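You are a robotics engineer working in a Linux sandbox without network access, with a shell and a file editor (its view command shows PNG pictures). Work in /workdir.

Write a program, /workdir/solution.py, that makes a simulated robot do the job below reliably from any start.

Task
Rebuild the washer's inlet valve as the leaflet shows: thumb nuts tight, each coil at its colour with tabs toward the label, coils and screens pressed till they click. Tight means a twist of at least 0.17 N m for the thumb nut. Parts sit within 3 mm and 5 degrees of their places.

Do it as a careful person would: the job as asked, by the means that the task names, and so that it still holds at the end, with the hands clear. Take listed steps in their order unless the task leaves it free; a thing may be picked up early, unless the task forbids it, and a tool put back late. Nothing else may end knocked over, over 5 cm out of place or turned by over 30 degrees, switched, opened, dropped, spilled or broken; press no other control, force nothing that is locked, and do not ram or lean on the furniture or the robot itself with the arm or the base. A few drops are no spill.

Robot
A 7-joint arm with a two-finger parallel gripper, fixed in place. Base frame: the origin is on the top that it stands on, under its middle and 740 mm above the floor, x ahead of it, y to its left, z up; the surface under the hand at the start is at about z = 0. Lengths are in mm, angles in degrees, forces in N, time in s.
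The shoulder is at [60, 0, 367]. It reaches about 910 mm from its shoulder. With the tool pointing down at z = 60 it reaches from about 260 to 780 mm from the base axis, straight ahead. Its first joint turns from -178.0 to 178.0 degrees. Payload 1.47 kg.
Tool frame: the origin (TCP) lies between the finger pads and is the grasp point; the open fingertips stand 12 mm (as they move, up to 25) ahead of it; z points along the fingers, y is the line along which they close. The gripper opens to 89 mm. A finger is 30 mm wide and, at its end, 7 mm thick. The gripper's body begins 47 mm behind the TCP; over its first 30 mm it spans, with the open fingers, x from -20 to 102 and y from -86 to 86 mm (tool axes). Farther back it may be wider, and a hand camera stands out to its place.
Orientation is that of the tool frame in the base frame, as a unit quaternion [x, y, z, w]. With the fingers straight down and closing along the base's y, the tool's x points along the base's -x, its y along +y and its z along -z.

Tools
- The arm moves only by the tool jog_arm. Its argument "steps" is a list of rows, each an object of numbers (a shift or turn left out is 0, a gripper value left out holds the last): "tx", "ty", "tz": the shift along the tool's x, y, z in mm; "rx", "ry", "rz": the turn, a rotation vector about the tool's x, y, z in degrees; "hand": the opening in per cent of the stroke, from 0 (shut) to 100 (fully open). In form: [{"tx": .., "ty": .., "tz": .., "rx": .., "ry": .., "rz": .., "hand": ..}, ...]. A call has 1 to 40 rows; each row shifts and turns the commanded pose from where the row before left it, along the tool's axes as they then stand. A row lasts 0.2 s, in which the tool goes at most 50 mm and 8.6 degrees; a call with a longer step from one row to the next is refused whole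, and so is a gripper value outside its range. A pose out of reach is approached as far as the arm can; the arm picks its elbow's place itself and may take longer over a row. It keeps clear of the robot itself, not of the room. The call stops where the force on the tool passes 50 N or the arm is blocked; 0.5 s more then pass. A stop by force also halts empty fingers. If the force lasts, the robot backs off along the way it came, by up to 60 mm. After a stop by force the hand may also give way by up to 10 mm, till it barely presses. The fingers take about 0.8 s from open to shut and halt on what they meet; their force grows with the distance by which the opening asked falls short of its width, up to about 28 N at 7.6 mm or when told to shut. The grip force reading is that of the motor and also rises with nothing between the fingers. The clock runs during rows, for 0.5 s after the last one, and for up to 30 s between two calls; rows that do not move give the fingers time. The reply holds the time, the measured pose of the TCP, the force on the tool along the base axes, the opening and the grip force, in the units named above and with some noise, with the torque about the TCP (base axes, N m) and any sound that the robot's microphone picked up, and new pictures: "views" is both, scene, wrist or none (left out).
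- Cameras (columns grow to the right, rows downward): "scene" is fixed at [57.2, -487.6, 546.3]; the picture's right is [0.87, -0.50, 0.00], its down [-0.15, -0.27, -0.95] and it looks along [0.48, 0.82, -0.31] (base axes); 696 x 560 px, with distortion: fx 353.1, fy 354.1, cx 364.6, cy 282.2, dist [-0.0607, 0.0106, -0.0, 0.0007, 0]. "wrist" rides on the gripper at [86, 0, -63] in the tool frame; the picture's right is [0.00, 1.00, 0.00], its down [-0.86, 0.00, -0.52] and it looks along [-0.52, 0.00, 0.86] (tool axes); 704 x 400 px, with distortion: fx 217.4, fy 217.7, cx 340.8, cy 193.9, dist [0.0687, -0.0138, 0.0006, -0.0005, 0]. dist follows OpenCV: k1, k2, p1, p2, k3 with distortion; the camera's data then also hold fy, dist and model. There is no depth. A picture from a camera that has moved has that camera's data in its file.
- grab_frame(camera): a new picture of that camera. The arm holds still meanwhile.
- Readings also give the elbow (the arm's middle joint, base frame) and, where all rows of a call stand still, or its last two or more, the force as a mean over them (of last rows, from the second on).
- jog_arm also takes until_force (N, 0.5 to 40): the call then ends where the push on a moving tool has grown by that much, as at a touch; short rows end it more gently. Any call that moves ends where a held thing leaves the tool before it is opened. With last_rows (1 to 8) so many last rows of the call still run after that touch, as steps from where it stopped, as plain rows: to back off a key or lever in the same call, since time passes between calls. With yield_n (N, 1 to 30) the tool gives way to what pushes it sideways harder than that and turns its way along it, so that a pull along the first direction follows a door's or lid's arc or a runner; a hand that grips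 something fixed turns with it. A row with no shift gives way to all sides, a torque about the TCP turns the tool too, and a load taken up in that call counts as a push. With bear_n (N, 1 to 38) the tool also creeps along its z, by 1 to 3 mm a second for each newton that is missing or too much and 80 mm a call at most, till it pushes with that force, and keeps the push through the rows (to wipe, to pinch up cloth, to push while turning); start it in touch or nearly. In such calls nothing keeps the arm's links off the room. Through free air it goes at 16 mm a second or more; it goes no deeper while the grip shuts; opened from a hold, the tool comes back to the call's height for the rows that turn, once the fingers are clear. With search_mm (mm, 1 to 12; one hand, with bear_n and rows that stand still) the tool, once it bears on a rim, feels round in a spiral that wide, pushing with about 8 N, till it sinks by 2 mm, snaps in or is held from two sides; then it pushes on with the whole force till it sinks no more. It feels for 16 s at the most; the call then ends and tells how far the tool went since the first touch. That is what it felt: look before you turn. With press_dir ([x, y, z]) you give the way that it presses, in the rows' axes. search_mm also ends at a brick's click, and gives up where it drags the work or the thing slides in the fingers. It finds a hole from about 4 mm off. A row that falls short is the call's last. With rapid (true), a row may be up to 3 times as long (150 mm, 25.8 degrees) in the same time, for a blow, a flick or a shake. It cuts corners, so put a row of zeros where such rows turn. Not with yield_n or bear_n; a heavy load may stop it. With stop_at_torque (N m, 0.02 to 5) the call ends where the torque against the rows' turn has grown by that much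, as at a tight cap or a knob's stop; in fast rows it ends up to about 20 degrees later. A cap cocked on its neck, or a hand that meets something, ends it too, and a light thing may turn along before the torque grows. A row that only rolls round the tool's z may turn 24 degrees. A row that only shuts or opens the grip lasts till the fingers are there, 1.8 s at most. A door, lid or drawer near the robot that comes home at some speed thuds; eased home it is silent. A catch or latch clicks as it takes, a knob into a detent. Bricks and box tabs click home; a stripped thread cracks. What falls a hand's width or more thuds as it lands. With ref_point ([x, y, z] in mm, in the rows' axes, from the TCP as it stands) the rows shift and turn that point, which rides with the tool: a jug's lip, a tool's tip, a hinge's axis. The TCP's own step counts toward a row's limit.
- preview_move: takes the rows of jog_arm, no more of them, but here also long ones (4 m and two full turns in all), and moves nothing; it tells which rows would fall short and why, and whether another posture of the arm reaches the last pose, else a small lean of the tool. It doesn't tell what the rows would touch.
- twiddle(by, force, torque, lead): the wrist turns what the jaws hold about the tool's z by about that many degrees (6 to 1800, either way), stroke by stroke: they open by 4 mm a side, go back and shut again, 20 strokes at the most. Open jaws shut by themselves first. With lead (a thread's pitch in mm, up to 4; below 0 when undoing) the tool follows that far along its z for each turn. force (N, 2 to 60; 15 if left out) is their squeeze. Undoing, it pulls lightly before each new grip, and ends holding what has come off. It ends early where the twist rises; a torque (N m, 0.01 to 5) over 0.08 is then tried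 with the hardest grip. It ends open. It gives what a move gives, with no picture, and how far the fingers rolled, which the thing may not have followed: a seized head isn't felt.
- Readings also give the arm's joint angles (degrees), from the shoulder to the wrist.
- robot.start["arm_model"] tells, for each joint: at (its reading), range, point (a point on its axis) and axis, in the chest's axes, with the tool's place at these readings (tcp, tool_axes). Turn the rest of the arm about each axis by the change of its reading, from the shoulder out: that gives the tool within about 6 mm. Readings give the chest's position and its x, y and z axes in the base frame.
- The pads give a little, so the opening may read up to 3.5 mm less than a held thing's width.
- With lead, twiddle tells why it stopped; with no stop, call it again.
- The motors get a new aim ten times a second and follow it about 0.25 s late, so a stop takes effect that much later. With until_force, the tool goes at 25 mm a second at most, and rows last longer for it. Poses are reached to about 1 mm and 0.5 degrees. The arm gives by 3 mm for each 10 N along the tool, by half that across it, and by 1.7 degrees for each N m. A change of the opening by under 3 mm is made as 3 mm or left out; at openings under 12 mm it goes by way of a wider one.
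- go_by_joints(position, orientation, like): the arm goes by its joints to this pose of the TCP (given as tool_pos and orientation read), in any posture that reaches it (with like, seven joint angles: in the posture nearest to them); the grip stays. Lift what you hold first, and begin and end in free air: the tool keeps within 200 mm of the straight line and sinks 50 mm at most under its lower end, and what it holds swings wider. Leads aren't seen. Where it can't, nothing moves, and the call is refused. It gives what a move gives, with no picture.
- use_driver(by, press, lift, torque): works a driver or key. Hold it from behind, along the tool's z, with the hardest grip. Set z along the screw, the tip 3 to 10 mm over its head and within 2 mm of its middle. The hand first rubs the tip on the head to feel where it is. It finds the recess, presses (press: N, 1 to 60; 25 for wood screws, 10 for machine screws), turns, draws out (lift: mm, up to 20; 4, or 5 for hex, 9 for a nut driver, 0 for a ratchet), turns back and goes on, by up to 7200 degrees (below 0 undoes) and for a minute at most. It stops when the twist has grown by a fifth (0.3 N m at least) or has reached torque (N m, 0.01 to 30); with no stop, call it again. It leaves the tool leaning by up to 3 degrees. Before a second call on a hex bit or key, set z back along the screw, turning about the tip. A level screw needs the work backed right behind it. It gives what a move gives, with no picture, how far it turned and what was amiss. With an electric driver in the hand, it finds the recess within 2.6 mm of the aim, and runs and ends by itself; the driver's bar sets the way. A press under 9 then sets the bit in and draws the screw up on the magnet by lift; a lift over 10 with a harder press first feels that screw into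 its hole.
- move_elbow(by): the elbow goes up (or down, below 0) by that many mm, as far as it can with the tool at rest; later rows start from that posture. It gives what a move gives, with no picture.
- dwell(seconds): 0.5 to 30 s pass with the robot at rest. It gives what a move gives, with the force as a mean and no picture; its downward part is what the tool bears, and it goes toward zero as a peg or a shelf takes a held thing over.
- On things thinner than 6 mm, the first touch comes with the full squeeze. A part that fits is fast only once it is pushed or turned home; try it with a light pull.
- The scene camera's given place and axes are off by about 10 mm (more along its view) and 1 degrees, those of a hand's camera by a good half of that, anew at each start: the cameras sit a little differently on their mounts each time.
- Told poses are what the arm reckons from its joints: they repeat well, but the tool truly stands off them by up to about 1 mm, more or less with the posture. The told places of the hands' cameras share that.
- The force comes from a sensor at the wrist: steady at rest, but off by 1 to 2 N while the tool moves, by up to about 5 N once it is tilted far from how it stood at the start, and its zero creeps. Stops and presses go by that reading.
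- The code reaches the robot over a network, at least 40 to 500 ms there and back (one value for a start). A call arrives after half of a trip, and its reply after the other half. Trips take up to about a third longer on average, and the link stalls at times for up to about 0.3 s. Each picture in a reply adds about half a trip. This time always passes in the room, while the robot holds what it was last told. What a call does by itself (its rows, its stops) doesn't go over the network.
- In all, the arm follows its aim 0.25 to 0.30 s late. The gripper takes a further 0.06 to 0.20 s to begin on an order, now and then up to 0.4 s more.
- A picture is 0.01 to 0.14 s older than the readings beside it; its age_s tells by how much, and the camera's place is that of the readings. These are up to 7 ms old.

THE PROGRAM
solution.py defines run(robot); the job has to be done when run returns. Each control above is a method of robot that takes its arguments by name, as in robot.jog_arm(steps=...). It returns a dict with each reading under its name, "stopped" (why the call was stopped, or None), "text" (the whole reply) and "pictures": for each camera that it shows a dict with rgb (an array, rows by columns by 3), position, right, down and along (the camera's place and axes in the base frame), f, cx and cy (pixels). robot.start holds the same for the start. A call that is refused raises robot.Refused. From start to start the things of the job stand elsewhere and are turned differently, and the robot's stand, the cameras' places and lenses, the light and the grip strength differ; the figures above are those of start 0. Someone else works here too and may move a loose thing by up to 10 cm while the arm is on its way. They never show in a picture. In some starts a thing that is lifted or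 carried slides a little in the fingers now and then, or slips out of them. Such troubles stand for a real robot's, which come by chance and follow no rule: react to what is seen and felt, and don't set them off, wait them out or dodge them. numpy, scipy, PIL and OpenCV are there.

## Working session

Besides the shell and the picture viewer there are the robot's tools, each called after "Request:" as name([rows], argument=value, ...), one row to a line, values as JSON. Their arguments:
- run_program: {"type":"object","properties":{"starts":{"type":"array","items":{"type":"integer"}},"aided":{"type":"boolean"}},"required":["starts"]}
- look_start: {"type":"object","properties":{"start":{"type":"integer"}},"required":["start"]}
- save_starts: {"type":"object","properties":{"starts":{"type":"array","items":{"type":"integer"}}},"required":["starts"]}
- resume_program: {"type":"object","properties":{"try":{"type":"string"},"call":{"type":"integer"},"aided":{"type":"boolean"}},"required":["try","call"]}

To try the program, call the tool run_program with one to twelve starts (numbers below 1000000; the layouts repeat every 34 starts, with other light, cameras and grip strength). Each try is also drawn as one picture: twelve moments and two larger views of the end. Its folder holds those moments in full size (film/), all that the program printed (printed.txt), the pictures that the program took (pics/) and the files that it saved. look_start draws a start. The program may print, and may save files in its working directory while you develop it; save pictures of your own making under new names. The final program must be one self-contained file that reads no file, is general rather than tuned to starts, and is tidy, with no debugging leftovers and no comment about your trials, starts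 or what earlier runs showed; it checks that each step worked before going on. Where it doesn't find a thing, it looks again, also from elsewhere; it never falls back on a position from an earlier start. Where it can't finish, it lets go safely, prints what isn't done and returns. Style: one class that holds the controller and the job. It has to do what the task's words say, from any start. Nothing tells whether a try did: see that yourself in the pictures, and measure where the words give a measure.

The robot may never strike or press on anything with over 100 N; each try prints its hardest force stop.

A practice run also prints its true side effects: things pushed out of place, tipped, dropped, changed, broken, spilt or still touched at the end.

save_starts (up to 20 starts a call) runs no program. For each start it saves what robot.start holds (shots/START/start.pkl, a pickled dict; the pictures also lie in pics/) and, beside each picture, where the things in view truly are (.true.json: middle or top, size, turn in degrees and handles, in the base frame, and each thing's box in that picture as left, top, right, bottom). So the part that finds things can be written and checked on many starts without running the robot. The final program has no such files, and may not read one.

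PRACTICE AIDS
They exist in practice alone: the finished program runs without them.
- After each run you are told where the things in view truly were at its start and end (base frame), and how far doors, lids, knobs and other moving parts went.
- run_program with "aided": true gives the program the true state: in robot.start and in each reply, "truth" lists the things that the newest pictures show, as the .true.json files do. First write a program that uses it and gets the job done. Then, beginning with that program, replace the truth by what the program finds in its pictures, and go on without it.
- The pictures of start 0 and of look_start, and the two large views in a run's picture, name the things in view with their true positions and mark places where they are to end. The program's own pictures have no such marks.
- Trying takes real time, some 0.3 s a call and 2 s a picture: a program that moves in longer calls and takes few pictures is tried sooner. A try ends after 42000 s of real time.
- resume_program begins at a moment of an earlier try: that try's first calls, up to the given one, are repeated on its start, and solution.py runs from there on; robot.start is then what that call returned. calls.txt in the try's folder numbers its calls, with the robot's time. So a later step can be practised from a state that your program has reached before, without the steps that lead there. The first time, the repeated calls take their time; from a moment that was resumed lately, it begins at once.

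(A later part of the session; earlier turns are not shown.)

Request:
run_program(starts=[35,37,41,45,46,48,52,56,62,64], aided=true)

```text
start 35: the program ran to its end; ended at 355 s after 166 calls; force stops 0; side effects: iv seal is still touched; picture: runs/011_start35/film.png
truly, at the start (base frame, mm): inlet valve body middle [354.0, -427.0, 29.0], turned -6.0 degrees; guide tube middle [287.0, -701.0, 23.0], turned 91.0 degrees; diaphragm middle [342.0, -645.0, 10.0], turned 91.0 degrees; guide tube middle [287.0, -646.0, 23.0], turned 91.0 degrees; diaphragm middle [341.0, -590.0, 10.0], turned 91.0 degrees; guide tube middle [286.0, -591.0, 23.0], turned 91.0 degrees; retainer plate middle [221.0, -159.0, 15.0], turned 92.0 degrees; thumb nut middle [278.0, -192.0, 12.0], turned 92.0 degrees; thumb nut middle [275.0, -122.0, 12.0], turned 92.0 degrees; red coil middle [329.0, -90.0, 21.0], turned 92.0 degrees; yellow coil middle [334.0, -220.0, 21.0], turned 92.0 degrees; blue coil middle [331.0, -155.0, 21.0], turned 92.0 degrees; inlet screen middle [232.0, -676.0, 15.0], turned 91.0 degrees; inlet screen middle [232.0, -616.0, 15.0], turned 91.0 degrees; coil tray middle [276.0, -157.0, 5.0], turned 92.0 degrees; small red t-shirt middle [44.0, -275.0, 29.0], its own corners (two of the hem, then the upper outer ends) [[13.0, -286.0, 7.0], [38.0, -293.0, 0.0], [104.0, -360.0, -1.0], [16.0, -175.0, 0.0]], the middle of its top edge [88.0, -257.0, 0.0], 22% lying open
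truly, at the end (base frame, mm): inlet valve body middle [354.0, -427.0, 29.0], turned -6.0 degrees; diaphragm middle [393.0, -435.0, 93.0], turned 115.0 degrees; guide tube middle [287.0, -701.0, 23.0], turned 91.0 degrees; diaphragm middle [354.0, -433.0, 45.0], turned 114.0 degrees; guide tube middle [287.0, -646.0, 23.0], turned 91.0 degrees; diaphragm middle [313.0, -429.0, 45.0], turned 84.0 degrees; guide tube middle [286.0, -591.0, 23.0], turned 91.0 degrees; retainer plate middle [221.0, -159.0, 15.0], turned 92.0 degrees; thumb nut middle [278.0, -192.0, 12.0], turned 92.0 degrees; thumb nut middle [275.0, -122.0, 12.0], turned 92.0 degrees; red coil middle [329.0, -90.0, 21.0], turned 92.0 degrees; yellow coil middle [334.0, -220.0, 21.0], turned 92.0 degrees; blue coil middle [331.0, -155.0, 21.0], turned 92.0 degrees; inlet screen middle [232.0, -676.0, 15.0], turned 91.0 degrees; inlet screen middle [232.0, -616.0, 15.0], turned 91.0 degrees; diaphragm tray middle [287.0, -646.0, 3.0], turned 91.0 degrees
GAVE UP diaphragm

start 37: the program ran to its end; ended at 525 s after 257 calls; force stops 0; side effects: none; picture: runs/011_start37/film.png
truly, at the start (base frame, mm): inlet valve body middle [353.0, 301.0, 28.0], turned -47.0 degrees; diaphragm middle [504.0, 573.0, 9.0], turned -123.0 degrees; guide tube middle [550.0, 543.0, 23.0], turned -123.0 degrees; diaphragm middle [474.0, 527.0, 9.0], turned -123.0 degrees; guide tube middle [520.0, 497.0, 23.0], turned -123.0 degrees; diaphragm middle [444.0, 481.0, 9.0], turned -123.0 degrees; guide tube middle [490.0, 451.0, 23.0], turned -123.0 degrees; retainer plate middle [317.0, 60.0, 15.0], turned -123.0 degrees; thumb nut middle [289.0, 120.0, 11.0], turned -123.0 degrees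; thumb nut middle [251.0, 61.0, 11.0], turned -123.0 degrees; red coil middle [189.0, 65.0, 21.0], turned -123.0 degrees; yellow coil middle [259.0, 175.0, 21.0], turned -123.0 degrees; blue coil middle [224.0, 120.0, 21.0], turned -123.0 degrees; inlet screen middle [582.0, 492.0, 14.0], turned -123.0 degrees; inlet screen middle [550.0, 442.0, 14.0], turned -123.0 degrees; small red t-shirt middle [517.0, 54.0, 28.0], its own corners (two of the hem, then the upper outer ends) [[550.0, 46.0, 6.0], [532.0, 65.0, -1.0], [515.0, 158.0, -1.0], [485.0, -45.0, 0.0]], the middle of its top edge [471.0, 63.0, 0.0], 22% lying open
truly, at the end (base frame, mm): inlet valve body middle [353.0, 301.0, 28.0], turned -47.0 degrees; diaphragm middle [377.0, 269.0, 44.0], turned -141.0 degrees; guide tube middle [550.0, 543.0, 23.0], turned -123.0 degrees; diaphragm middle [349.0, 297.0, 44.0], turned -144.0 degrees; guide tube middle [520.0, 497.0, 23.0], turned -123.0 degrees; guide tube middle [322.0, 326.0, 62.0], turned -109.0 degrees; retainer plate middle [317.0, 60.0, 15.0], turned -123.0 degrees; thumb nut middle [289.0, 120.0, 11.0], turned -123.0 degrees; thumb nut middle [251.0, 61.0, 11.0], turned -123.0 degrees; red coil middle [189.0, 65.0, 21.0], turned -123.0 degrees; yellow coil middle [259.0, 175.0, 21.0], turned -123.0 degrees; blue coil middle [224.0, 120.0, 21.0], turned -123.0 degrees; inlet screen middle [511.0, 460.0, 14.0], turned -126.0 degrees; inlet screen middle [550.0, 442.0, 14.0], turned -123.0 degrees; diaphragm tray middle [520.0, 497.0, 2.0], turned -123.0 degrees; inlet valve leaflet middle [766.0, 481.0, 131.0], turned -125.0 degrees
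GAVE UP guide tube

start 41: the program ran to its end; ended at 352 s after 169 calls; force stops 0; side effects: iv seal is still touched; picture: runs/011_start41/film.png
truly, at the start (base frame, mm): inlet valve body middle [520.0, -145.0, 26.0], turned 15.0 degrees; diaphragm middle [769.0, -317.0, 7.0], turned 135.0 degrees; guide tube middle [730.0, -356.0, 20.0], turned 135.0 degrees; diaphragm middle [730.0, -278.0, 7.0], turned 135.0 degrees; guide tube middle [691.0, -317.0, 20.0], turned 135.0 degrees; diaphragm middle [691.0, -239.0, 7.0], turned 135.0 degrees; guide tube middle [653.0, -278.0, 20.0], turned 135.0 degrees; retainer plate middle [297.0, -14.0, 12.0], turned 132.0 degrees; thumb nut middle [361.0, -3.0, 9.0], turned 132.0 degrees; thumb nut middle [315.0, 49.0, 9.0], turned 132.0 degrees; red coil middle [336.0, 108.0, 18.0], turned 132.0 degrees; yellow coil middle [422.0, 11.0, 18.0], turned 132.0 degrees; blue coil middle [379.0, 59.0, 18.0], turned 132.0 degrees; inlet screen middle [674.0, -377.0, 12.0], turned 135.0 degrees; inlet screen middle [631.0, -335.0, 12.0], turned 135.0 degrees; coil tray middle [338.0, 23.0, 2.0], turned 132.0 degrees
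truly, at the end (base frame, mm): inlet valve body middle [520.0, -146.0, 26.0], turned 15.0 degrees; diaphragm middle [559.0, -141.0, 85.0], turned 148.0 degrees; guide tube middle [730.0, -356.0, 20.0], turned 135.0 degrees; diaphragm middle [522.0, -151.0, 42.0], turned 148.0 degrees; guide tube middle [691.0, -317.0, 20.0], turned 135.0 degrees; diaphragm middle [483.0, -160.0, 42.0], turned 143.0 degrees; guide tube middle [653.0, -278.0, 20.0], turned 135.0 degrees; retainer plate middle [297.0, -14.0, 12.0], turned 132.0 degrees; thumb nut middle [361.0, -3.0, 9.0], turned 132.0 degrees; thumb nut middle [315.0, 49.0, 9.0], turned 132.0 degrees; red coil middle [336.0, 108.0, 18.0], turned 132.0 degrees; yellow coil middle [422.0, 11.0, 18.0], turned 132.0 degrees; blue coil middle [379.0, 59.0, 18.0], turned 132.0 degrees; inlet screen middle [674.0, -377.0, 12.0], turned 135.0 degrees; inlet screen middle [631.0, -335.0, 12.0], turned 135.0 degrees; diaphragm tray middle [691.0, -317.0, 0.0], turned 135.0 degrees
GAVE UP diaphragm

start 45: the program ran to its end; ended at 221 s after 138 calls; force stops 0; side effects: none; picture: runs/011_start45/film.png
truly, at the start (base frame, mm): inlet valve body middle [398.0, 348.0, 23.0], turned 11.0 degrees; diaphragm middle [137.0, 272.0, 4.0], turned 13.0 degrees; guide tube middle [124.0, 326.0, 17.0], turned 13.0 degrees; diaphragm middle [190.0, 285.0, 4.0], turned 13.0 degrees; guide tube middle [178.0, 338.0, 17.0], turned 13.0 degrees; diaphragm middle [244.0, 297.0, 4.0], turned 13.0 degrees; guide tube middle [231.0, 351.0, 17.0], turned 13.0 degrees; retainer plate middle [631.0, 504.0, 9.0], turned 14.0 degrees; thumb nut middle [610.0, 442.0, 6.0], turned 14.0 degrees; thumb nut middle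 [678.0, 460.0, 6.0], turned 14.0 degrees; red coil middle [721.0, 414.0, 15.0], turned 14.0 degrees; yellow coil middle [595.0, 382.0, 15.0], turned 14.0 degrees; blue coil middle [658.0, 398.0, 15.0], turned 14.0 degrees; inlet screen middle [136.0, 385.0, 9.0], turned 13.0 degrees; inlet screen middle [194.0, 399.0, 9.0], turned 13.0 degrees; diaphragm tray middle [178.0, 338.0, -3.0], turned 13.0 degrees
truly, at the end (base frame, mm): inlet valve body middle [398.0, 348.0, 23.0], turned 11.0 degrees; diaphragm middle [137.0, 272.0, 4.0], turned 13.0 degrees; guide tube middle [124.0, 326.0, 17.0], turned 13.0 degrees; diaphragm middle [190.0, 285.0, 4.0], turned 13.0 degrees; guide tube middle [178.0, 338.0, 17.0], turned 13.0 degrees; diaphragm middle [360.0, 335.0, 39.0], turned -7.0 degrees; guide tube middle [231.0, 351.0, 17.0], turned 13.0 degrees; retainer plate middle [631.0, 504.0, 9.0], turned 14.0 degrees; thumb nut middle [610.0, 442.0, 6.0], turned 14.0 degrees; thumb nut middle [678.0, 460.0, 6.0], turned 14.0 degrees; red coil middle [721.0, 414.0, 15.0], turned 14.0 degrees; yellow coil middle [595.0, 382.0, 15.0], turned 14.0 degrees; blue coil middle [658.0, 398.0, 15.0], turned 14.0 degrees; inlet screen middle [136.0, 385.0, 9.0], turned 13.0 degrees; inlet screen middle [194.0, 399.0, 9.0], turned 13.0 degrees; diaphragm tray middle [178.0, 338.0, -3.0], turned 13.0 degrees
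GAVE UP diaphragm

start 46: the program ran to its end; ended at 182 s after 120 calls; force stops 0; side effects: none; picture: runs/011_start46/film.png
truly, at the start (base frame, mm): inlet valve body middle [458.0, 170.0, 27.0], turned -55.0 degrees; diaphragm middle [162.0, 143.0, 8.0], turned 5.0 degrees; guide tube middle [157.0, 197.0, 22.0], turned 5.0 degrees; diaphragm middle [217.0, 148.0, 8.0], turned 5.0 degrees; guide tube middle [212.0, 203.0, 22.0], turned 5.0 degrees; diaphragm middle [272.0, 153.0, 8.0], turned 5.0 degrees; guide tube middle [267.0, 208.0, 22.0], turned 5.0 degrees; retainer plate middle [700.0, 319.0, 14.0], turned -1.0 degrees; thumb nut middle [664.0, 265.0, 10.0], turned -1.0 degrees; thumb nut middle [734.0, 264.0, 10.0], turned -1.0 degrees; red coil middle [763.0, 208.0, 20.0], turned -1.0 degrees; yellow coil middle [633.0, 210.0, 20.0], turned -1.0 degrees; blue coil middle [698.0, 209.0, 20.0], turned -1.0 degrees; inlet screen middle [177.0, 254.0, 13.0], turned 5.0 degrees; inlet screen middle [236.0, 260.0, 13.0], turned 5.0 degrees; inlet valve leaflet middle [165.0, 422.0, 129.0], turned 9.0 degrees
truly, at the end (base frame, mm): inlet valve body middle [458.0, 170.0, 27.0], turned -55.0 degrees; diaphragm middle [162.0, 143.0, 8.0], turned 5.0 degrees; guide tube middle [157.0, 197.0, 22.0], turned 5.0 degrees; diaphragm middle [217.0, 148.0, 8.0], turned 5.0 degrees; guide tube middle [212.0, 203.0, 22.0], turned 5.0 degrees; diaphragm middle [431.0, 200.0, 43.0], turned 11.0 degrees; guide tube middle [267.0, 208.0, 22.0], turned 5.0 degrees; retainer plate middle [700.0, 319.0, 14.0], turned -1.0 degrees; thumb nut middle [664.0, 265.0, 10.0], turned -1.0 degrees; thumb nut middle [734.0, 264.0, 10.0],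 turned -1.0 degrees; red coil middle [763.0, 208.0, 20.0], turned -1.0 degrees; yellow coil middle [633.0, 210.0, 20.0], turned -1.0 degrees; blue coil middle [698.0, 209.0, 20.0], turned -1.0 degrees; inlet screen middle [177.0, 254.0, 13.0], turned 5.0 degrees; inlet screen middle [236.0, 260.0, 13.0], turned 5.0 degrees; diaphragm tray middle [212.0, 203.0, 1.0], turned 5.0 degrees
GAVE UP diaphragm

start 48: the program ran to its end; ended at 291 s after 177 calls; force stops 0; side effects: none; picture: runs/011_start48/film.png
truly, at the start (base frame, mm): inlet valve body middle [399.0, 229.0, 27.0], turned -92.0 degrees; diaphragm middle [155.0, 127.0, 8.0], turned 7.0 degrees; guide tube middle [149.0, 182.0, 21.0], turned 7.0 degrees; diaphragm middle [210.0, 134.0, 8.0], turned 7.0 degrees; guide tube middle [203.0, 188.0, 21.0], turned 7.0 degrees; diaphragm middle [264.0, 140.0, 8.0], turned 7.0 degrees; guide tube middle [258.0, 195.0, 21.0], turned 7.0 degrees; retainer plate middle [670.0, 297.0, 13.0], turned 11.0 degrees; thumb nut middle [646.0, 237.0, 10.0], turned 11.0 degrees; thumb nut middle [715.0, 249.0, 10.0], turned 11.0 degrees; red coil middle [754.0, 201.0, 19.0], turned 11.0 degrees; yellow coil middle [627.0, 177.0, 19.0], turned 11.0 degrees; blue coil middle [691.0, 189.0, 19.0], turned 11.0 degrees; inlet screen middle [167.0, 240.0, 13.0], turned 7.0 degrees; inlet screen middle [227.0, 246.0, 13.0], turned 7.0 degrees; inlet valve leaflet middle [204.0, 456.0, 129.0], turned 12.0 degrees
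truly, at the end (base frame, mm): inlet valve body middle [399.0, 229.0, 27.0], turned -92.0 degrees; diaphragm middle [155.0, 127.0, 8.0], turned 7.0 degrees; guide tube middle [149.0, 182.0, 21.0], turned 7.0 degrees; diaphragm middle [394.0, 228.0, 43.0], turned 6.0 degrees; guide tube middle [203.0, 188.0, 21.0], turned 7.0 degrees; diaphragm middle [396.0, 269.0, 43.0], turned 5.0 degrees; guide tube middle [258.0, 195.0, 21.0], turned 7.0 degrees; retainer plate middle [670.0, 297.0, 13.0], turned 11.0 degrees; thumb nut middle [646.0, 237.0, 10.0], turned 11.0 degrees; thumb nut middle [715.0, 249.0, 10.0], turned 11.0 degrees; red coil middle [754.0, 201.0, 19.0], turned 11.0 degrees; yellow coil middle [627.0, 177.0, 19.0], turned 11.0 degrees; blue coil middle [691.0, 189.0, 19.0], turned 11.0 degrees; inlet screen middle [167.0, 240.0, 13.0], turned 7.0 degrees; inlet screen middle [227.0, 246.0, 13.0], turned 7.0 degrees; diaphragm tray middle [203.0, 188.0, 1.0], turned 7.0 degrees
GAVE UP diaphragm

start 52: the program did not end by itself; ended at 63 s after 38 calls; force stops 0; side effects: none; picture: runs/011_start52/film.png
truly, at the start (base frame, mm): inlet valve body middle [436.0, 254.0, 27.0], turned 77.0 degrees; diaphragm middle [158.0, 121.0, 8.0], turned 14.0 degrees; guide tube middle [144.0, 175.0, 22.0], turned 14.0 degrees; diaphragm middle [211.0, 135.0, 8.0], turned 14.0 degrees; guide tube middle [198.0, 188.0, 22.0], turned 14.0 degrees; diaphragm middle [264.0, 148.0, 8.0], turned 14.0 degrees; guide tube middle [251.0, 202.0, 22.0], turned 14.0 degrees; retainer plate middle [654.0, 360.0, 14.0], turned 14.0 degrees; thumb nut middle [634.0, 298.0, 10.0], turned 14.0 degrees; thumb nut middle [702.0, 316.0, 10.0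], turned 14.0 degrees; red coil middle [744.0, 270.0, 20.0], turned 14.0 degrees; yellow coil middle [618.0, 238.0, 20.0], turned 14.0 degrees; blue coil middle [681.0, 254.0, 20.0], turned 14.0 degrees; inlet screen middle [155.0, 234.0, 13.0], turned 14.0 degrees; inlet screen middle [213.0, 249.0, 13.0], turned 14.0 degrees
truly, at the end (base frame, mm): inlet valve body middle [436.0, 254.0, 27.0], turned 77.0 degrees; diaphragm middle [158.0, 121.0, 8.0], turned 14.0 degrees; guide tube middle [144.0, 175.0, 22.0], turned 14.0 degrees; diaphragm middle [211.0, 135.0, 8.0], turned 14.0 degrees; guide tube middle [198.0, 188.0, 22.0], turned 14.0 degrees; diaphragm middle [264.0, 148.0, 8.0], turned 14.0 degrees; guide tube middle [251.0, 202.0, 22.0], turned 14.0 degrees; retainer plate middle [654.0, 360.0, 14.0], turned 14.0 degrees; thumb nut middle [634.0, 298.0, 10.0], turned 14.0 degrees; thumb nut middle [702.0, 316.0, 10.0], turned 14.0 degrees; red coil middle [744.0, 270.0, 20.0], turned 14.0 degrees; yellow coil middle [618.0, 238.0, 20.0], turned 14.0 degrees; blue coil middle [681.0, 254.0, 20.0], turned 14.0 degrees; inlet screen middle [155.0, 234.0, 13.0], turned 14.0 degrees; inlet screen middle [213.0, 249.0, 13.0], turned 14.0 degrees; coil tray middle [668.0, 307.0, 3.0], turned 14.0 degrees

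start 56: the program ran to its end; ended at 410 s after 204 calls; force stops 1, the hardest at 486 N; side effects: none; picture: runs/011_start56/film.png
truly, at the start (base frame, mm): inlet valve body middle [200.0, 483.0, 22.0], turned -93.0 degrees; diaphragm middle [206.0, 761.0, 3.0], turned -89.0 degrees; guide tube middle [261.0, 762.0, 17.0], turned -89.0 degrees; diaphragm middle [207.0, 706.0, 3.0], turned -89.0 degrees; guide tube middle [262.0, 707.0, 17.0], turned -89.0 degrees; diaphragm middle [208.0, 651.0, 3.0], turned -89.0 degrees; guide tube middle [263.0, 652.0, 17.0], turned -89.0 degrees; retainer plate middle [325.0, 221.0, 9.0], turned -93.0 degrees; thumb nut middle [272.0, 258.0, 5.0], turned -93.0 degrees; thumb nut middle [269.0, 189.0, 5.0], turned -93.0 degrees; red coil middle [213.0, 161.0, 15.0], turned -93.0 degrees; yellow coil middle [219.0, 291.0, 15.0], turned -93.0 degrees; blue coil middle [216.0, 226.0, 15.0], turned -93.0 degrees; inlet screen middle [316.0, 738.0, 8.0], turned -89.0 degrees; inlet screen middle [317.0, 678.0, 8.0], turned -89.0 degrees
truly, at the end (base frame, mm): inlet valve body middle [200.0, 483.0, 22.0], turned -93.0 degrees; diaphragm middle [193.0, 444.0, 41.0], turned -118.0 degrees; guide tube middle [264.0, 761.0, 17.0], turned -89.0 degrees; diaphragm middle [196.0, 484.0, 38.0], turned -95.0 degrees; guide tube middle [265.0, 706.0, 17.0], turned -89.0 degrees; diaphragm middle [198.0, 523.0, 38.0], turned -92.0 degrees; guide tube middle [265.0, 651.0, 17.0], turned -90.0 degrees; retainer plate middle [325.0, 221.0, 9.0], turned -93.0 degrees; thumb nut middle [272.0, 258.0, 5.0], turned -93.0 degrees; thumb nut middle [269.0, 189.0, 5.0], turned -93.0 degrees; red coil middle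 [213.0, 161.0, 15.0], turned -93.0 degrees; yellow coil middle [219.0, 291.0, 15.0], turned -93.0 degrees; blue coil middle [216.0, 226.0, 15.0], turned -93.0 degrees; inlet screen middle [319.0, 736.0, 8.0], turned -89.0 degrees; inlet screen middle [320.0, 676.0, 8.0], turned -90.0 degrees; small red t-shirt middle [507.0, 338.0, 22.0], its own corners (two of the hem, then the upper outer ends) [[539.0, 350.0, 0.0], [513.0, 356.0, -7.0], [447.0, 423.0, -7.0], [536.0, 239.0, -7.0]], the middle of its top edge [464.0, 320.0, -7.0], 22% lying open
GAVE UP no diaphragm is to be found

start 62: the program did not end by itself; ended at 62 s after 34 calls; force stops 0; side effects: none; picture: runs/011_start62/film.png
truly, at the start (base frame, mm): inlet valve body middle [399.0, -379.0, 26.0], turned 104.0 degrees; diaphragm middle [461.0, -668.0, 7.0], turned 99.0 degrees; guide tube middle [407.0, -676.0, 20.0], turned 99.0 degrees; diaphragm middle [453.0, -614.0, 7.0], turned 99.0 degrees; guide tube middle [399.0, -622.0, 20.0], turned 99.0 degrees; diaphragm middle [445.0, -559.0, 7.0], turned 99.0 degrees; guide tube middle [390.0, -568.0, 20.0], turned 99.0 degrees; retainer plate middle [261.0, -137.0, 12.0], turned 93.0 degrees; thumb nut middle [318.0, -169.0, 9.0], turned 93.0 degrees; thumb nut middle [314.0, -99.0, 9.0], turned 93.0 degrees; red coil middle [367.0, -66.0, 18.0], turned 93.0 degrees; yellow coil middle [375.0, -195.0, 18.0], turned 93.0 degrees; blue coil middle [371.0, -130.0, 18.0], turned 93.0 degrees; inlet screen middle [349.0, -660.0, 12.0], turned 99.0 degrees; inlet screen middle [340.0, -601.0, 12.0], turned 99.0 degrees; small red t-shirt middle [106.0, -289.0, 26.0], its own corners (two of the hem, then the upper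 outer ends) [[76.0, -305.0, 4.0], [102.0, -308.0, -4.0], [177.0, -365.0, -4.0], [64.0, -194.0, -3.0]], the middle of its top edge [146.0, -266.0, -3.0], 22% lying open
truly, at the end (base frame, mm): inlet valve body middle [399.0, -379.0, 26.0], turned 104.0 degrees; diaphragm middle [461.0, -668.0, 7.0], turned 99.0 degrees; guide tube middle [407.0, -676.0, 20.0], turned 99.0 degrees; diaphragm middle [453.0, -614.0, 7.0], turned 99.0 degrees; guide tube middle [399.0, -622.0, 20.0], turned 99.0 degrees; diaphragm middle [445.0, -559.0, 7.0], turned 99.0 degrees; guide tube middle [390.0, -568.0, 20.0], turned 99.0 degrees; retainer plate middle [261.0, -137.0, 12.0], turned 93.0 degrees; thumb nut middle [318.0, -169.0, 9.0], turned 93.0 degrees; yellow coil middle [375.0, -195.0, 18.0], turned 93.0 degrees; inlet screen middle [349.0, -660.0, 12.0], turned 99.0 degrees; inlet screen middle [340.0, -601.0, 12.0], turned 99.0 degrees; diaphragm tray middle [399.0, -622.0, 0.0], turned 99.0 degrees; coil tray middle [316.0, -134.0, 2.0], turned 93.0 degrees; small red t-shirt middle [106.0, -289.0, 26.0], its own corners (two of the hem, then the upper outer ends) [[76.0, -305.0, 4.0], [102.0, -308.0, -4.0], [177.0, -365.0, -4.0], [64.0, -194.0, -3.0]], the middle of its top edge [146.0, -266.0, -3.0], 22% lying open; inlet valve leaflet middle [177.0, -736.0, 128.0], turned 99.0 degrees

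start 64: the program ran to its end; ended at 425 s after 245 calls; force stops 0; side effects: iv guide is still touched; iv guide is still touched; picture: runs/011_start64/film.png
truly, at the start (base frame, mm): inlet valve body middle [216.0, 496.0, 29.0], turned 114.0 degrees; diaphragm middle [86.0, 764.0, 10.0], turned -78.0 degrees; guide tube middle [140.0, 775.0, 23.0], turned -78.0 degrees; diaphragm middle [97.0, 710.0, 10.0], turned -78.0 degrees; guide tube middle [151.0, 721.0, 23.0], turned -78.0 degrees; diaphragm middle [108.0, 656.0, 10.0], turned -78.0 degrees; guide tube middle [162.0, 667.0, 23.0], turned -78.0 degrees; retainer plate middle [311.0, 252.0, 15.0], turned -82.0 degrees; thumb nut middle [252.0, 279.0, 12.0], turned -82.0 degrees; thumb nut middle [262.0, 209.0, 12.0], turned -82.0 degrees; red coil middle [212.0, 172.0, 21.0], turned -82.0 degrees; yellow coil middle [193.0, 300.0, 21.0], turned -82.0 degrees; blue coil middle [203.0, 236.0, 21.0], turned -82.0 degrees; inlet screen middle [199.0, 761.0, 15.0], turned -78.0 degrees; inlet screen middle [211.0, 702.0, 15.0], turned -78.0 degrees; small red t-shirt middle [461.0, 403.0, 29.0], its own corners (two of the hem, then the upper outer ends) [[489.0, 420.0, 7.0], [463.0, 422.0, 0.0], [386.0, 476.0, -1.0], [507.0, 311.0, 0.0]], the middle of its top edge [421.0, 378.0, 0.0], 22% lying open
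truly, at the end (base frame, mm): inlet valve body middle [216.0, 496.0, 29.0], turned 114.0 degrees; diaphragm middle [203.0, 534.0, 45.0], turned -84.0 degrees; guide tube middle [229.0, 473.0, 300.0], turned -51.0 degrees; diaphragm middle [220.0, 498.0, 45.0], turned -87.0 degrees; guide tube middle [234.0, 460.0, 283.0], turned -90.0 degrees; guide tube middle [236.0, 461.0, 62.0], turned -86.0 degrees; retainer plate middle [311.0, 252.0, 15.0], turned -82.0 degrees; thumb nut middle [252.0, 279.0, 12.0], turned -82.0 degrees; thumb nut middle [262.0, 209.0, 12.0], turned -82.0 degrees; red coil middle [212.0, 172.0, 21.0], turned -82.0 degrees; yellow coil middle [193.0, 300.0, 21.0], turned -82.0 degrees; blue coil middle [203.0, 236.0, 21.0], turned -82.0 degrees; inlet screen middle [199.0, 761.0, 15.0], turned -78.0 degrees; inlet screen middle [211.0, 702.0, 15.0], turned -78.0 degrees; small red t-shirt middle [461.0, 403.0, 29.0], its own corners (two of the hem, then the upper outer ends) [[489.0, 420.0, 7.0], [463.0, 422.0, 0.0], [386.0, 476.0, -1.0], [507.0, 311.0, 0.0]], the middle of its top edge [421.0, 378.0, 0.0], 22% lying open; coil tray middle [257.0, 244.0, 5.0], turned -82.0 degrees
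GAVE UP guide tube
```

```bash
cd /workdir/runs; tail -4 011_start52/printed.txt; cut -c1-130 011_start52/log.txt; tail -3 011_start62/printed.txt; grep -c match 011_start62/log.txt; echo; sed -n '/=====/,$p' 011_start56/log.txt | grep -v cand | cut -c1-210 | head -50
```

```text
#3 spot <valve [436.22 254.05 -1.86] z[-0.00 -0.00 1.00] yaw78.5> 0.63
#27 tall 4 2353
#30 match 0.76 <valve [440.41 253.78 -2.05] z[0.00 -0.00 1.00] yaw78.2>
#30 calib 0.61 [0.00 -0.00 -0.00 0.15 0.39 0.14] [441.73 252.81 -2.21] [0.00 0.01 78.23] 0.65
#34 match 0.69 <valve [439.50 253.85 -2.23] z[0.01 -0.00 1.00] yaw78.2>
#34 calib 0.48 [-0.30 0.46 0.25 -0.13 0.30 0.38] [440.13 252.46 -1.88] [-0.02 0.14 77.95] 1.76
1

#54 ===== diaphragm -40.00 19.75
#59 grip [208.22 651.28 26.90] [-0.00 -0.00 -102.83] [0.00 0.00 -1.00]
#65 sight 0.81 0.81 <diaphragm [208.16 651.45 -3.54] z[-0.00 -0.00 1.00] yaw-0.0>
#65 sighted <diaphragm [208.15 651.48 -3.54] z[-0.00 -0.00 1.00] yaw0.0>
#65       TRUE diaphragm [208.0, 651.0, 3.0] y-89.0 t0 [-3.0, 10.0]
#67 sight 0.73 0.73 <diaphragm [208.06 651.33 -3.54] z[-0.00 -0.00 1.00] yaw0.0>
#67 sighted <diaphragm [208.11 651.36 -3.67] z[-0.00 -0.00 1.00] yaw0.0>
#67       TRUE diaphragm [208.0, 651.0, 3.0] y-89.0 t0 [-3.0, 10.0]
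#69 sight 0.63 0.63 <diaphragm [208.50 651.51 -3.67] z[-0.00 -0.00 1.00] yaw0.0>
#69 sighted <diaphragm [208.15 651.19 -3.99] z[-0.00 -0.00 1.00] yaw0.0>
#69       TRUE diaphragm [208.0, 651.0, 3.0] y-89.0 t0 [-3.0, 10.0]
#76 held (0.44, [-0.46 0.00 -0.00], [-0.00 0.01 -0.00]) (0.58, [-2.24 -0.02 3.21], [-0.00 7.50 0.00]) 0.39 <diaphragm [198.24 523.53 56.71] z[0.00 0.01 1.00] yaw-3.4>
#76       TRUE diaphragm [198.0, 524.0, 64.0] y-92.0 t0 [57.0, 70.0]
#76 valve 0.64 [-0.32 -0.13 -0.00] -0.01
#78 held (0.57, [0.27 -0.04 0.00], [-0.00 -0.00 0.00]) (0.59, [0.06 -0.05 0.48], [-0.00 0.39 0.00]) 0.52 <diaphragm [198.37 523.16 48.50] z[0.00 0.00 1.00] yaw-3.7>
#78       TRUE diaphragm [199.0, 527.0, 58.0] y-93.0 t8 [50.0, 67.0]
#78 valve 0.63 [-0.03 0.42 -0.00] 0.06
#80 lower 4 [0.25 0.23 5.03] (-0.10, 0.30, 0.40) None
#81 search time_s: 141.1
tool_pos: [200.0, 526.2, 65.4]
orientation: [0.8, 0.596, -0.055, 0.037]
force: [-0.5, -0.3, 1.1]
mean force: [-0.88, -1.4, 5.49]
wrist_torque: [-0.04, 0.01, 0.0]
gripper_width: 11.5
finger_force: 19.8
joint angles: [74.4, 42.2, 0.5, 101.2, 0.2, 44.1, 1.4]
elbow: [122.9, 227.1, 549.0]
joints allow a turn about the tool's z of: [200.0, -210.0]
the tool went since the first touch: [-0.1, -4.0, -5.3]
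chest position: [-0.1, -0.2, 367.1]
chest axes: [[1.0, 0.0, 0.0], [0.0, 1.0, 0.0], [0.0, 0.0, 1.0]]
stopped in row 3: it sank and bears again, or is held from two sides; the commanded pose is now the measured one
#84 seat diaphragm 0.73 0.75 0.69 [0.34 0.62 -0.32] [0.70 -0.27 -0.00] <diaphragm [197.96 523.75 31.46] z[-0.00 0.00 1.00] yaw-93.5>
#84       TRUE diaphragm [198.0, 523.0, 38.0] y-92.0 t0 [32.0, 45.0]
#84 ===== diaphragm 0.00 26.40
#84 grip [207.02 704.67 27.57] [3.55 2.89 -101.74] [0.01 0.07 -1.00]
#91 sight 0.83 0.83 <diaphragm [207.40 706.43 -3.54] z[-0.00 -0.00 1.00] yaw-0.0>
#91 sighted <diaphragm [207.36 706.41 -3.54] z[0.00 -0.00 1.00] yaw-0.0>
#91       TRUE diaphragm [207.0, 706.0, 3.0] y-89.0 t0 [-3.0, 10.0]
#93 sight 0.76 0.76 <diaphragm [207.35 706.67 -3.54] z[0.00 -0.00 1.00] yaw-0.0>
#93 sighted <diaphragm [207.23 706.11 -4.32] z[0.00 0.00 1.00] yaw-0.0>
#93       TRUE diaphragm [207.0, 706.0, 3.0] y-89.0 t0 [-3.0, 10.0]
#95 sight 0.65 0.65 <diaphragm [207.33 706.07 -4.32] z[0.00 0.00 1.00] yaw-0.0>
#95 sighted <diaphragm [207.19 705.94 -4.54] z[0.00 0.00 1.00] yaw-0.0>
#95       TRUE diaphragm [207.0, 706.0, 3.0] y-89.0 t0 [-3.0, 10.0]
#102 held (0.44, [-0.33 0.03 0.00], [0.00 0.01 0.00]) (0.58, [-2.99 -0.07 4.77], [-0.00 9.72 -0.00]) 0.42 <diaphragm [195.55 483.70 56.45] z[0.00 0.00 1.00] yaw-3.3>
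#102       TRUE diaphragm [195.0, 484.0, 64.0] y-92.0 t0 [57.0, 71.0]
#102 valve 0.68 [0.01 -0.35 -0.00] -0.03
#104 held (0.62, [0.15 -0.03 0.00], [-0.00 -0.00 0.00]) (0.61, [0.12 -0.01 0.75], [-0.00 3.08 0.00]) 0.60 <diaphragm [194.98 483.06 48.60] z[-0.00 -0.00 1.00] yaw-3.7>
```

```bash
cd /workdir/runs; for s in 35 37 41 45 46 48 56 64; do echo == $s; grep TROUBLE 011_start$s/log.txt | cut -c1-70; done
```

```text
== 35
#131 TROUBLE the diaphragm doesn't go in
#142 TROUBLE the diaphragm doesn't go in
#153 TROUBLE the diaphragm doesn't go in
#164 TROUBLE the diaphragm doesn't go in
== 37
#112 TROUBLE the diaphragm doesn't go in
#123 TROUBLE the diaphragm doesn't go in
#134 TROUBLE the diaphragm doesn't go in
#207 TROUBLE the guide tube isn't where it was
#220 TROUBLE the guide tube isn't where it was
#235 TROUBLE the guide tube isn't where it was
#254 TROUBLE the guide tube isn't where it was
== 41
#132 TROUBLE the diaphragm doesn't go in
#145 TROUBLE the diaphragm doesn't go in
#156 TROUBLE the diaphragm doesn't go in
#167 TROUBLE the diaphragm doesn't go in
== 45
#95 TROUBLE the diaphragm isn't where it was
#107 TROUBLE the diaphragm isn't where it was
#123 TROUBLE the diaphragm isn't where it was
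#135 TROUBLE the diaphragm isn't where it was
== 46
#83 TROUBLE the hand can't get at the diaphragm
#97 TROUBLE the diaphragm isn't where it was
#104 TROUBLE the hand can't get at the diaphragm
#117 TROUBLE the diaphragm isn't where it was
== 48
#120 TROUBLE the diaphragm isn't where it was
#138 TROUBLE the diaphragm isn't where it was
#156 TROUBLE the diaphragm isn't where it was
#174 TROUBLE the diaphragm isn't where it was
== 56
#123 TROUBLE the diaphragm isn't in the fingers
#151 TROUBLE the diaphragm doesn't go in
#156 TROUBLE the diaphragm isn't in the fingers
== 64
#136 TROUBLE the diaphragm doesn't go in
#227 TROUBLE the guide tube doesn't go in
#233 TROUBLE the guide tube can't be brought to its seat
#238 TROUBLE the guide tube can't be brought to its seat
#243 TROUBLE the guide tube can't be brought to its seat
```

```bash
cd /workdir/runs; sed -n '113,158p' 011_start56/spy.txt | cut -c1-260 | grep -v "views=wrist"; sed -n '/^#11[0-9]/,/^#160/p' 011_start56/log.txt | cut -c1-150 | grep -E "^#" | grep -v -E "sighted|valve" | head -52
```

```text
#113 187.6 jog_arm n=1 tz=9.44 -> [198.5, 716.7, 133.7] F[0.2, 0.5, 0.1] T[-0.08, 0.03, -0.01] w21.6 g0.1  
#114 None preview_move n=8 tz=110.0 -> None FNone TNone wNone gNone  {'every row is in reach': ''}
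#115 188.8 jog_arm n=1 hand=31 -> [198.0, 715.7, 133.0] F[-0.1, 0.4, 0.1] T[-0.08, -0.01, -0.02] w27.7 g0.0  
#116 190.4 jog_arm n=4 tz=65.0 -> [201.7, 737.9, 72.1] F[-0.4, 0.6, -0.1] T[-0.09, -0.05, -0.03] w27.7 g0.1  
#118 193.2 jog_arm until_force=5 n=6 tx=6.38 ty=-0.23 tz=28.17 -> [205.5, 753.3, 47.9] F[-0.4, 0.0, 0.0] T[-0.01, -0.05, -0.03] w27.7 g0.1  
#120 195.6 jog_arm until_force=5 n=4 tx=-5.82 ty=0.03 tz=16.28 -> [205.0, 753.3, 30.2] F[-0.3, 0.4, 0.1] T[-0.08, -0.04, -0.03] w27.7 g0.1  
#122 197.4 jog_arm until_force=5 n=1 tx=0.17 ty=-0.02 tz=-0.3 -> [205.0, 753.3, 30.2] F[-0.1, 0.6, 0.0] T[-0.1, -0.01, -0.02] w27.7 g0.0  
#123 198.6 jog_arm n=1 hand=3 -> [204.7, 754.2, 33.2] F[-1.4, 0.8, 3.8] T[-0.13, -0.08, -0.06] w2.8 g0.0  
#125 201.2 jog_arm n=5 tx=15.39 tz=-42.29 -> [205.0, 752.9, 75.4] F[-0.2, 0.4, 0.2] T[-0.09, -0.02, -0.03] w3.1 g0.0  
#126 202.8 jog_arm n=1 hand=100 -> [205.0, 753.0, 75.4] F[-0.3, 0.7, 0.4] T[-0.13, -0.03, -0.04] w88.5 g0.1  
#127 204.3 jog_arm n=3 tz=-70.44 -> [200.3, 729.3, 142.0] F[-0.4, 0.5, 0.5] T[-0.11, -0.05, -0.04] w88.5 g0.2  
#128 205.3 go_by_joints p=[202.47 744.04 146.48] -> [202.6, 744.1, 146.6] F[-0.1, 0.3, -0.1] T[-0.05, -0.01, -0.01] w88.5 g0.0   J[79.4, 57.3, -0.4, 66.9, 0.6, 35.8, -0.3]
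#130 211.3 go_by_joints p=[202.98 715.55 141.46] -> [203.1, 715.3, 141.9] F[-0.4, 0.3, 0.4] T[-0.08, -0.05, -0.03] w88.5 g0.0   J[78.9, 51.3, -0.3, 78.8, 0.6, 29.8, -0.3]
#131 212.2 jog_arm n=1 tz=9.44 -> [203.7, 718.7, 132.6] F[0.0, 0.1, 0.5] T[-0.06, 0.01, -0.01] w88.5 g0.0  
#132 None preview_move n=8 tz=110.0 -> None FNone TNone wNone gNone  {'every row is in reach': ''}
#133 213.7 jog_arm n=1 hand=31 -> [203.8, 718.5, 132.1] F[0.1, 0.2, 0.5] T[-0.07, 0.02, -0.01] w28.3 g0.1  
#134 215.2 jog_arm n=4 tz=65.0 -> [208.0, 741.3, 72.6] F[-0.1, 0.3, 0.1] T[-0.05, -0.02, -0.02] w28.3 g0.1  
#136 218.0 jog_arm until_force=5 n=6 tx=6.3 ty=0.3 tz=28.14 -> [210.9, 755.4, 47.0] F[-0.4, 0.4, 0.0] T[-0.08, -0.05, -0.03] w28.3 g0.0  
#138 220.4 jog_arm until_force=5 n=4 tx=-5.99 ty=0.02 tz=16.87 -> [210.7, 755.7, 29.2] F[-0.2, 0.2, -0.2] T[-0.04, -0.03, -0.02] w28.3 g0.0  
#140 222.2 jog_arm until_force=5 n=1 tx=-0.12 ty=0.01 tz=0.18 -> [210.7, 755.6, 29.1] F[-0.3, 0.3, -0.1] T[-0.06, -0.04, -0.02] w28.3 g0.2  
#141 223.9 jog_arm n=1 hand=3 -> [210.8, 755.6, 29.1] F[-0.2, 0.4, -0.1] T[-0.07, -0.03, -0.02] w11.5 g20.2  
#142 225.3 jog_arm n=4 tx=6.84 tz=-18.79 -> [210.8, 755.3, 48.5] F[0.1, 0.3, -0.2] T[-0.05, 0.01, -0.01] w11.5 g21.2  
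#143 227.0 jog_arm n=4 tz=-98.27 -> [204.1, 721.9, 141.6] F[0.1, 0.0, 0.1] T[-0.02, 0.02, -0.01] w11.5 g20.9  
#144 229.4 go_by_joints p=[173.72 423.81 141.46] -> [174.3, 423.5, 141.2] F[-0.5, 0.3, -0.4] T[-0.06, -0.08, -0.04] w11.5 g20.9   J[71.5, 10.0, 0.3, 145.5, -52.8, 10.6, 77.5]
#145 230.6 jog_arm n=3 tz=55.62 -> [187.7, 437.5, 89.1] F[-0.1, 0.5, 0.2] T[-0.1, 0.0, -0.02] w11.5 g20.3  
#147 232.8 jog_arm n=2 tx=-0.33 ty=0.05 tz=9.84 rx=-0.03 ry=-7.47 rz=0.1 -> [189.0, 439.5, 79.1] F[-0.4, 0.9, 0.5] T[-0.15, -0.04, -0.03] w11.5 g20.8  
#149 234.7 jog_arm n=1 tx=0.26 ty=-0.03 tz=0.06 -> [189.0, 439.7, 79.4] F[-0.4, 0.4, 0.4] T[-0.1, -0.04, -0.03] w11.5 g20.7  
#150 237.6 jog_arm until_force=4 n=15 tx=-4.57 ty=0.04 tz=20.5 -> [188.8, 440.1, 66.2] F[-0.2, 0.4, 0.3] T[-0.08, -0.04, -0.02] w11.5 g20.2 stopped in row 11: force 
#151 254.8 jog_arm bear_n=6 search_mm=3 press_dir=[-0.21747262089313402, 0.00015002250337552148, 0.9760664099614943] n=3 -> [190.7, 437.8, 66.1] F[-3.1, 5.0, 1.4] T[0.09, 0.13, 0.05] w11.5 g20.7  {'the tool went since the first touch': [1.8, -2.0, -0.2]}
#153 256.7 jog_arm n=5 tx=9.83 ty=-1.05 tz=-43.9 -> [192.2, 437.7, 72.8] F[-0.2, -1.7, 8.7] T[-0.06, 0.12, -0.02] w2.5 g0.1 stopped in row 2: the force on the tool passed its limit at 486 N (the readings are from after the stop); the commanded pose is now the 
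#154 258.0 jog_arm n=3 tz=-70.38 -> [181.1, 424.9, 138.5] F[-0.3, 1.2, 0.4] T[-0.2, -0.05, -0.04] w2.8 g0.1  {'stops so far': '1, the hardest at 486 N'}
#155 260.0 go_by_joints p=[188.91 426.48 141.46] -> [188.7, 426.3, 141.7] F[-0.2, 0.3, -0.2] T[-0.06, -0.02, -0.01] w2.8 g0.1  {'stops so far': '1, the hardest at 486 N'} J[71.7, 10.5, 1.5, 144.9, 0.3, 12.1, -2.5]
#156 261.3 jog_arm n=3 tz=55.02 -> [191.7, 438.0, 87.3] F[-0.2, 0.5, 0.1] T[-0.1, -0.03, -0.01] w2.8 g0.0  {'stops so far': '1, the hardest at 486 N'}
#158 263.9 jog_arm n=5 tx=9.79 ty=-0.09 tz=-43.92 -> [192.1, 437.8, 132.6] F[0.0, 0.1, 0.3] T[-0.05, 0.01, -0.02] w2.8 g0.1  {'stops so far': '1, the hardest at 486 N'}
#110 seat diaphragm 0.76 0.77 0.68 [0.60 0.11 -0.44] [0.67 -0.58 0.00] <diaphragm [195.64 483.60 31.46] z[-0.00 0.00 1.00] yaw-93.5>
#110       TRUE diaphragm [196.0, 484.0, 38.0] y-95.0 t0 [32.0, 45.0]
#110 ===== diaphragm 40.00 27.33
#110 grip [204.96 752.95 29.22] [17.59 14.53 -99.76] [0.06 0.34 -0.94]
#117 sight 0.89 0.89 <diaphragm [206.39 761.56 -3.54] z[-0.00 -0.00 1.00] yaw-0.0>
#117       TRUE diaphragm [206.0, 761.0, 3.0] y-89.0 t0 [-3.0, 10.0]
#119 sight 0.85 0.85 <diaphragm [206.40 761.42 -3.54] z[-0.00 0.00 1.00] yaw-0.0>
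#119       TRUE diaphragm [206.0, 761.0, 3.0] y-89.0 t0 [-3.0, 10.0]
#121 sight 0.80 0.80 <diaphragm [206.27 761.52 -2.83] z[-0.00 0.00 1.00] yaw-0.0>
#121       TRUE diaphragm [206.0, 761.0, 3.0] y-89.0 t0 [-3.0, 10.0]
#123 TROUBLE the diaphragm isn't in the fingers
#126 ===== diaphragm 40.00 28.43
#129    cand 0.88 <diaphragm [212.66 763.94 -3.54] z[0.00 0.00 1.00] yaw-0.0>
#129    cand 0.71 <screen [319.85 736.44 -3.54] z[0.00 0.00 1.00] yaw0.0>
#129    cand 0.64 <guide tube [265.20 705.70 -3.54] z[-0.00 0.00 1.00] yaw-0.0>
#129    cand 0.59 <guide tube [264.14 760.74 -3.54] z[-0.00 -0.00 1.00] yaw-0.0>
#129    cand 0.56 <guide tube [265.56 650.62 -3.54] z[-0.00 0.00 1.00] yaw-0.0>
#129    cand 0.47 <screen [320.23 676.07 -3.54] z[0.00 0.00 1.00] yaw-0.0>
#129 grip [210.99 755.61 29.22] [17.66 14.48 -100.15] [0.07 0.34 -0.94]
#135 sight 0.88 0.88 <diaphragm [212.97 764.00 -3.54] z[0.00 0.00 1.00] yaw-0.0>
#135       TRUE diaphragm [212.0, 764.0, 3.0] y-93.0 t0 [-3.0, 10.0]
#137 sight 0.85 0.85 <diaphragm [213.05 764.20 -3.54] z[0.00 0.00 1.00] yaw-0.0>
#137       TRUE diaphragm [212.0, 764.0, 3.0] y-93.0 t0 [-3.0, 10.0]
#139 sight 0.80 0.80 <diaphragm [213.09 764.19 -3.44] z[0.00 0.00 1.00] yaw-0.0>
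#139       TRUE diaphragm [212.0, 764.0, 3.0] y-93.0 t0 [-3.0, 10.0]
#146 held (0.69, [-0.09 -0.02 0.00], [0.00 0.02 0.00]) (0.80, [1.83 -0.05 -1.97], [-0.00 7.47 -0.00]) 0.68 <diaphragm [193.14 443.46 56.23] z[0.01 -0.
#146       TRUE diaphragm [193.0, 444.0, 63.0] y-126.0 t0 [56.0, 70.0]
#148 held (0.62, [0.15 0.03 0.00], [-0.00 0.01 -0.00]) (0.60, [3.44 -0.02 -3.09], [-0.00 -3.11 -0.00]) 0.62 <diaphragm [193.16 443.95 48.21] z[-0.00 0
#148       TRUE diaphragm [193.0, 444.0, 53.0] y-126.0 t7 [44.0, 61.0]
#150 lower 4 [-0.42 0.56 3.45] (-0.20, 0.40, 0.30) None
#151 search time_s: 254.8
#151 TROUBLE the diaphragm doesn't go in
#153 ===== diaphragm 40.00 33.21
#156 TROUBLE the diaphragm isn't in the fingers
#159 ===== diaphragm 40.00 33.30
#162    cand 0.53 <yellow coil [220.00 291.41 -3.54] z[-0.00 0.00 1.00] yaw92.8>
#172    cand 0.79 <screen [320.81 676.41 -3.54] z[-0.00 0.00 1.00] yaw0.0>
#172    cand 0.77 <guide tube [265.24 705.83 -3.54] z[0.00 -0.00 1.00] yaw-0.0>
#172    cand 0.74 <guide tube [265.40 651.21 -3.54] z[0.00 0.00 1.00] yaw-0.0>
#172    cand 0.70 <guide tube [264.33 760.94 -3.54] z[0.00 -0.00 1.00] yaw0.0>
#172    cand 0.67 <screen [320.03 736.41 -3.54] z[0.00 0.00 1.00] yaw0.0>
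#174    cand 0.79 <screen [320.11 736.39 -3.54] z[-0.00 0.00 1.00] yaw-0.0>
#174    cand 0.70 <screen [321.07 676.16 -3.54] z[-0.00 0.00 1.00] yaw-0.0>
#174    cand 0.66 <guide tube [265.58 650.60 -3.54] z[-0.00 0.00 1.00] yaw-0.0>
#174    cand 0.58 <guide tube [264.42 760.62 -3.54] z[0.00 0.00 1.00] yaw-0.0>
#174    cand 0.58 <guide tube [265.29 705.43 -3.54] z[-0.00 -0.00 1.00] yaw-0.0>
#176    cand 0.68 <guide tube [-11.93 516.72 -3.54] z[-0.00 -0.00 1.00] yaw0.0>
#176    cand 0.42 <thumb nut [176.55 618.35 -3.54] z[-0.00 -0.00 1.00] yaw0.0>
#178    cand 0.51 <guide tube [16.63 347.66 -3.54] z[-0.00 0.00 1.00] yaw0.0>
#180    cand 0.60 <yellow coil [219.84 290.59 -3.54] z[-0.00 0.00 1.00] yaw-95.2>
#182    cand 0.60 <yellow coil [219.04 291.10 -3.54] z[0.00 0.00 1.00] yaw-93.7>
#182    cand 0.57 <red coil [212.59 161.06 -3.54] z[0.00 0.00 1.00] yaw88.0>
```

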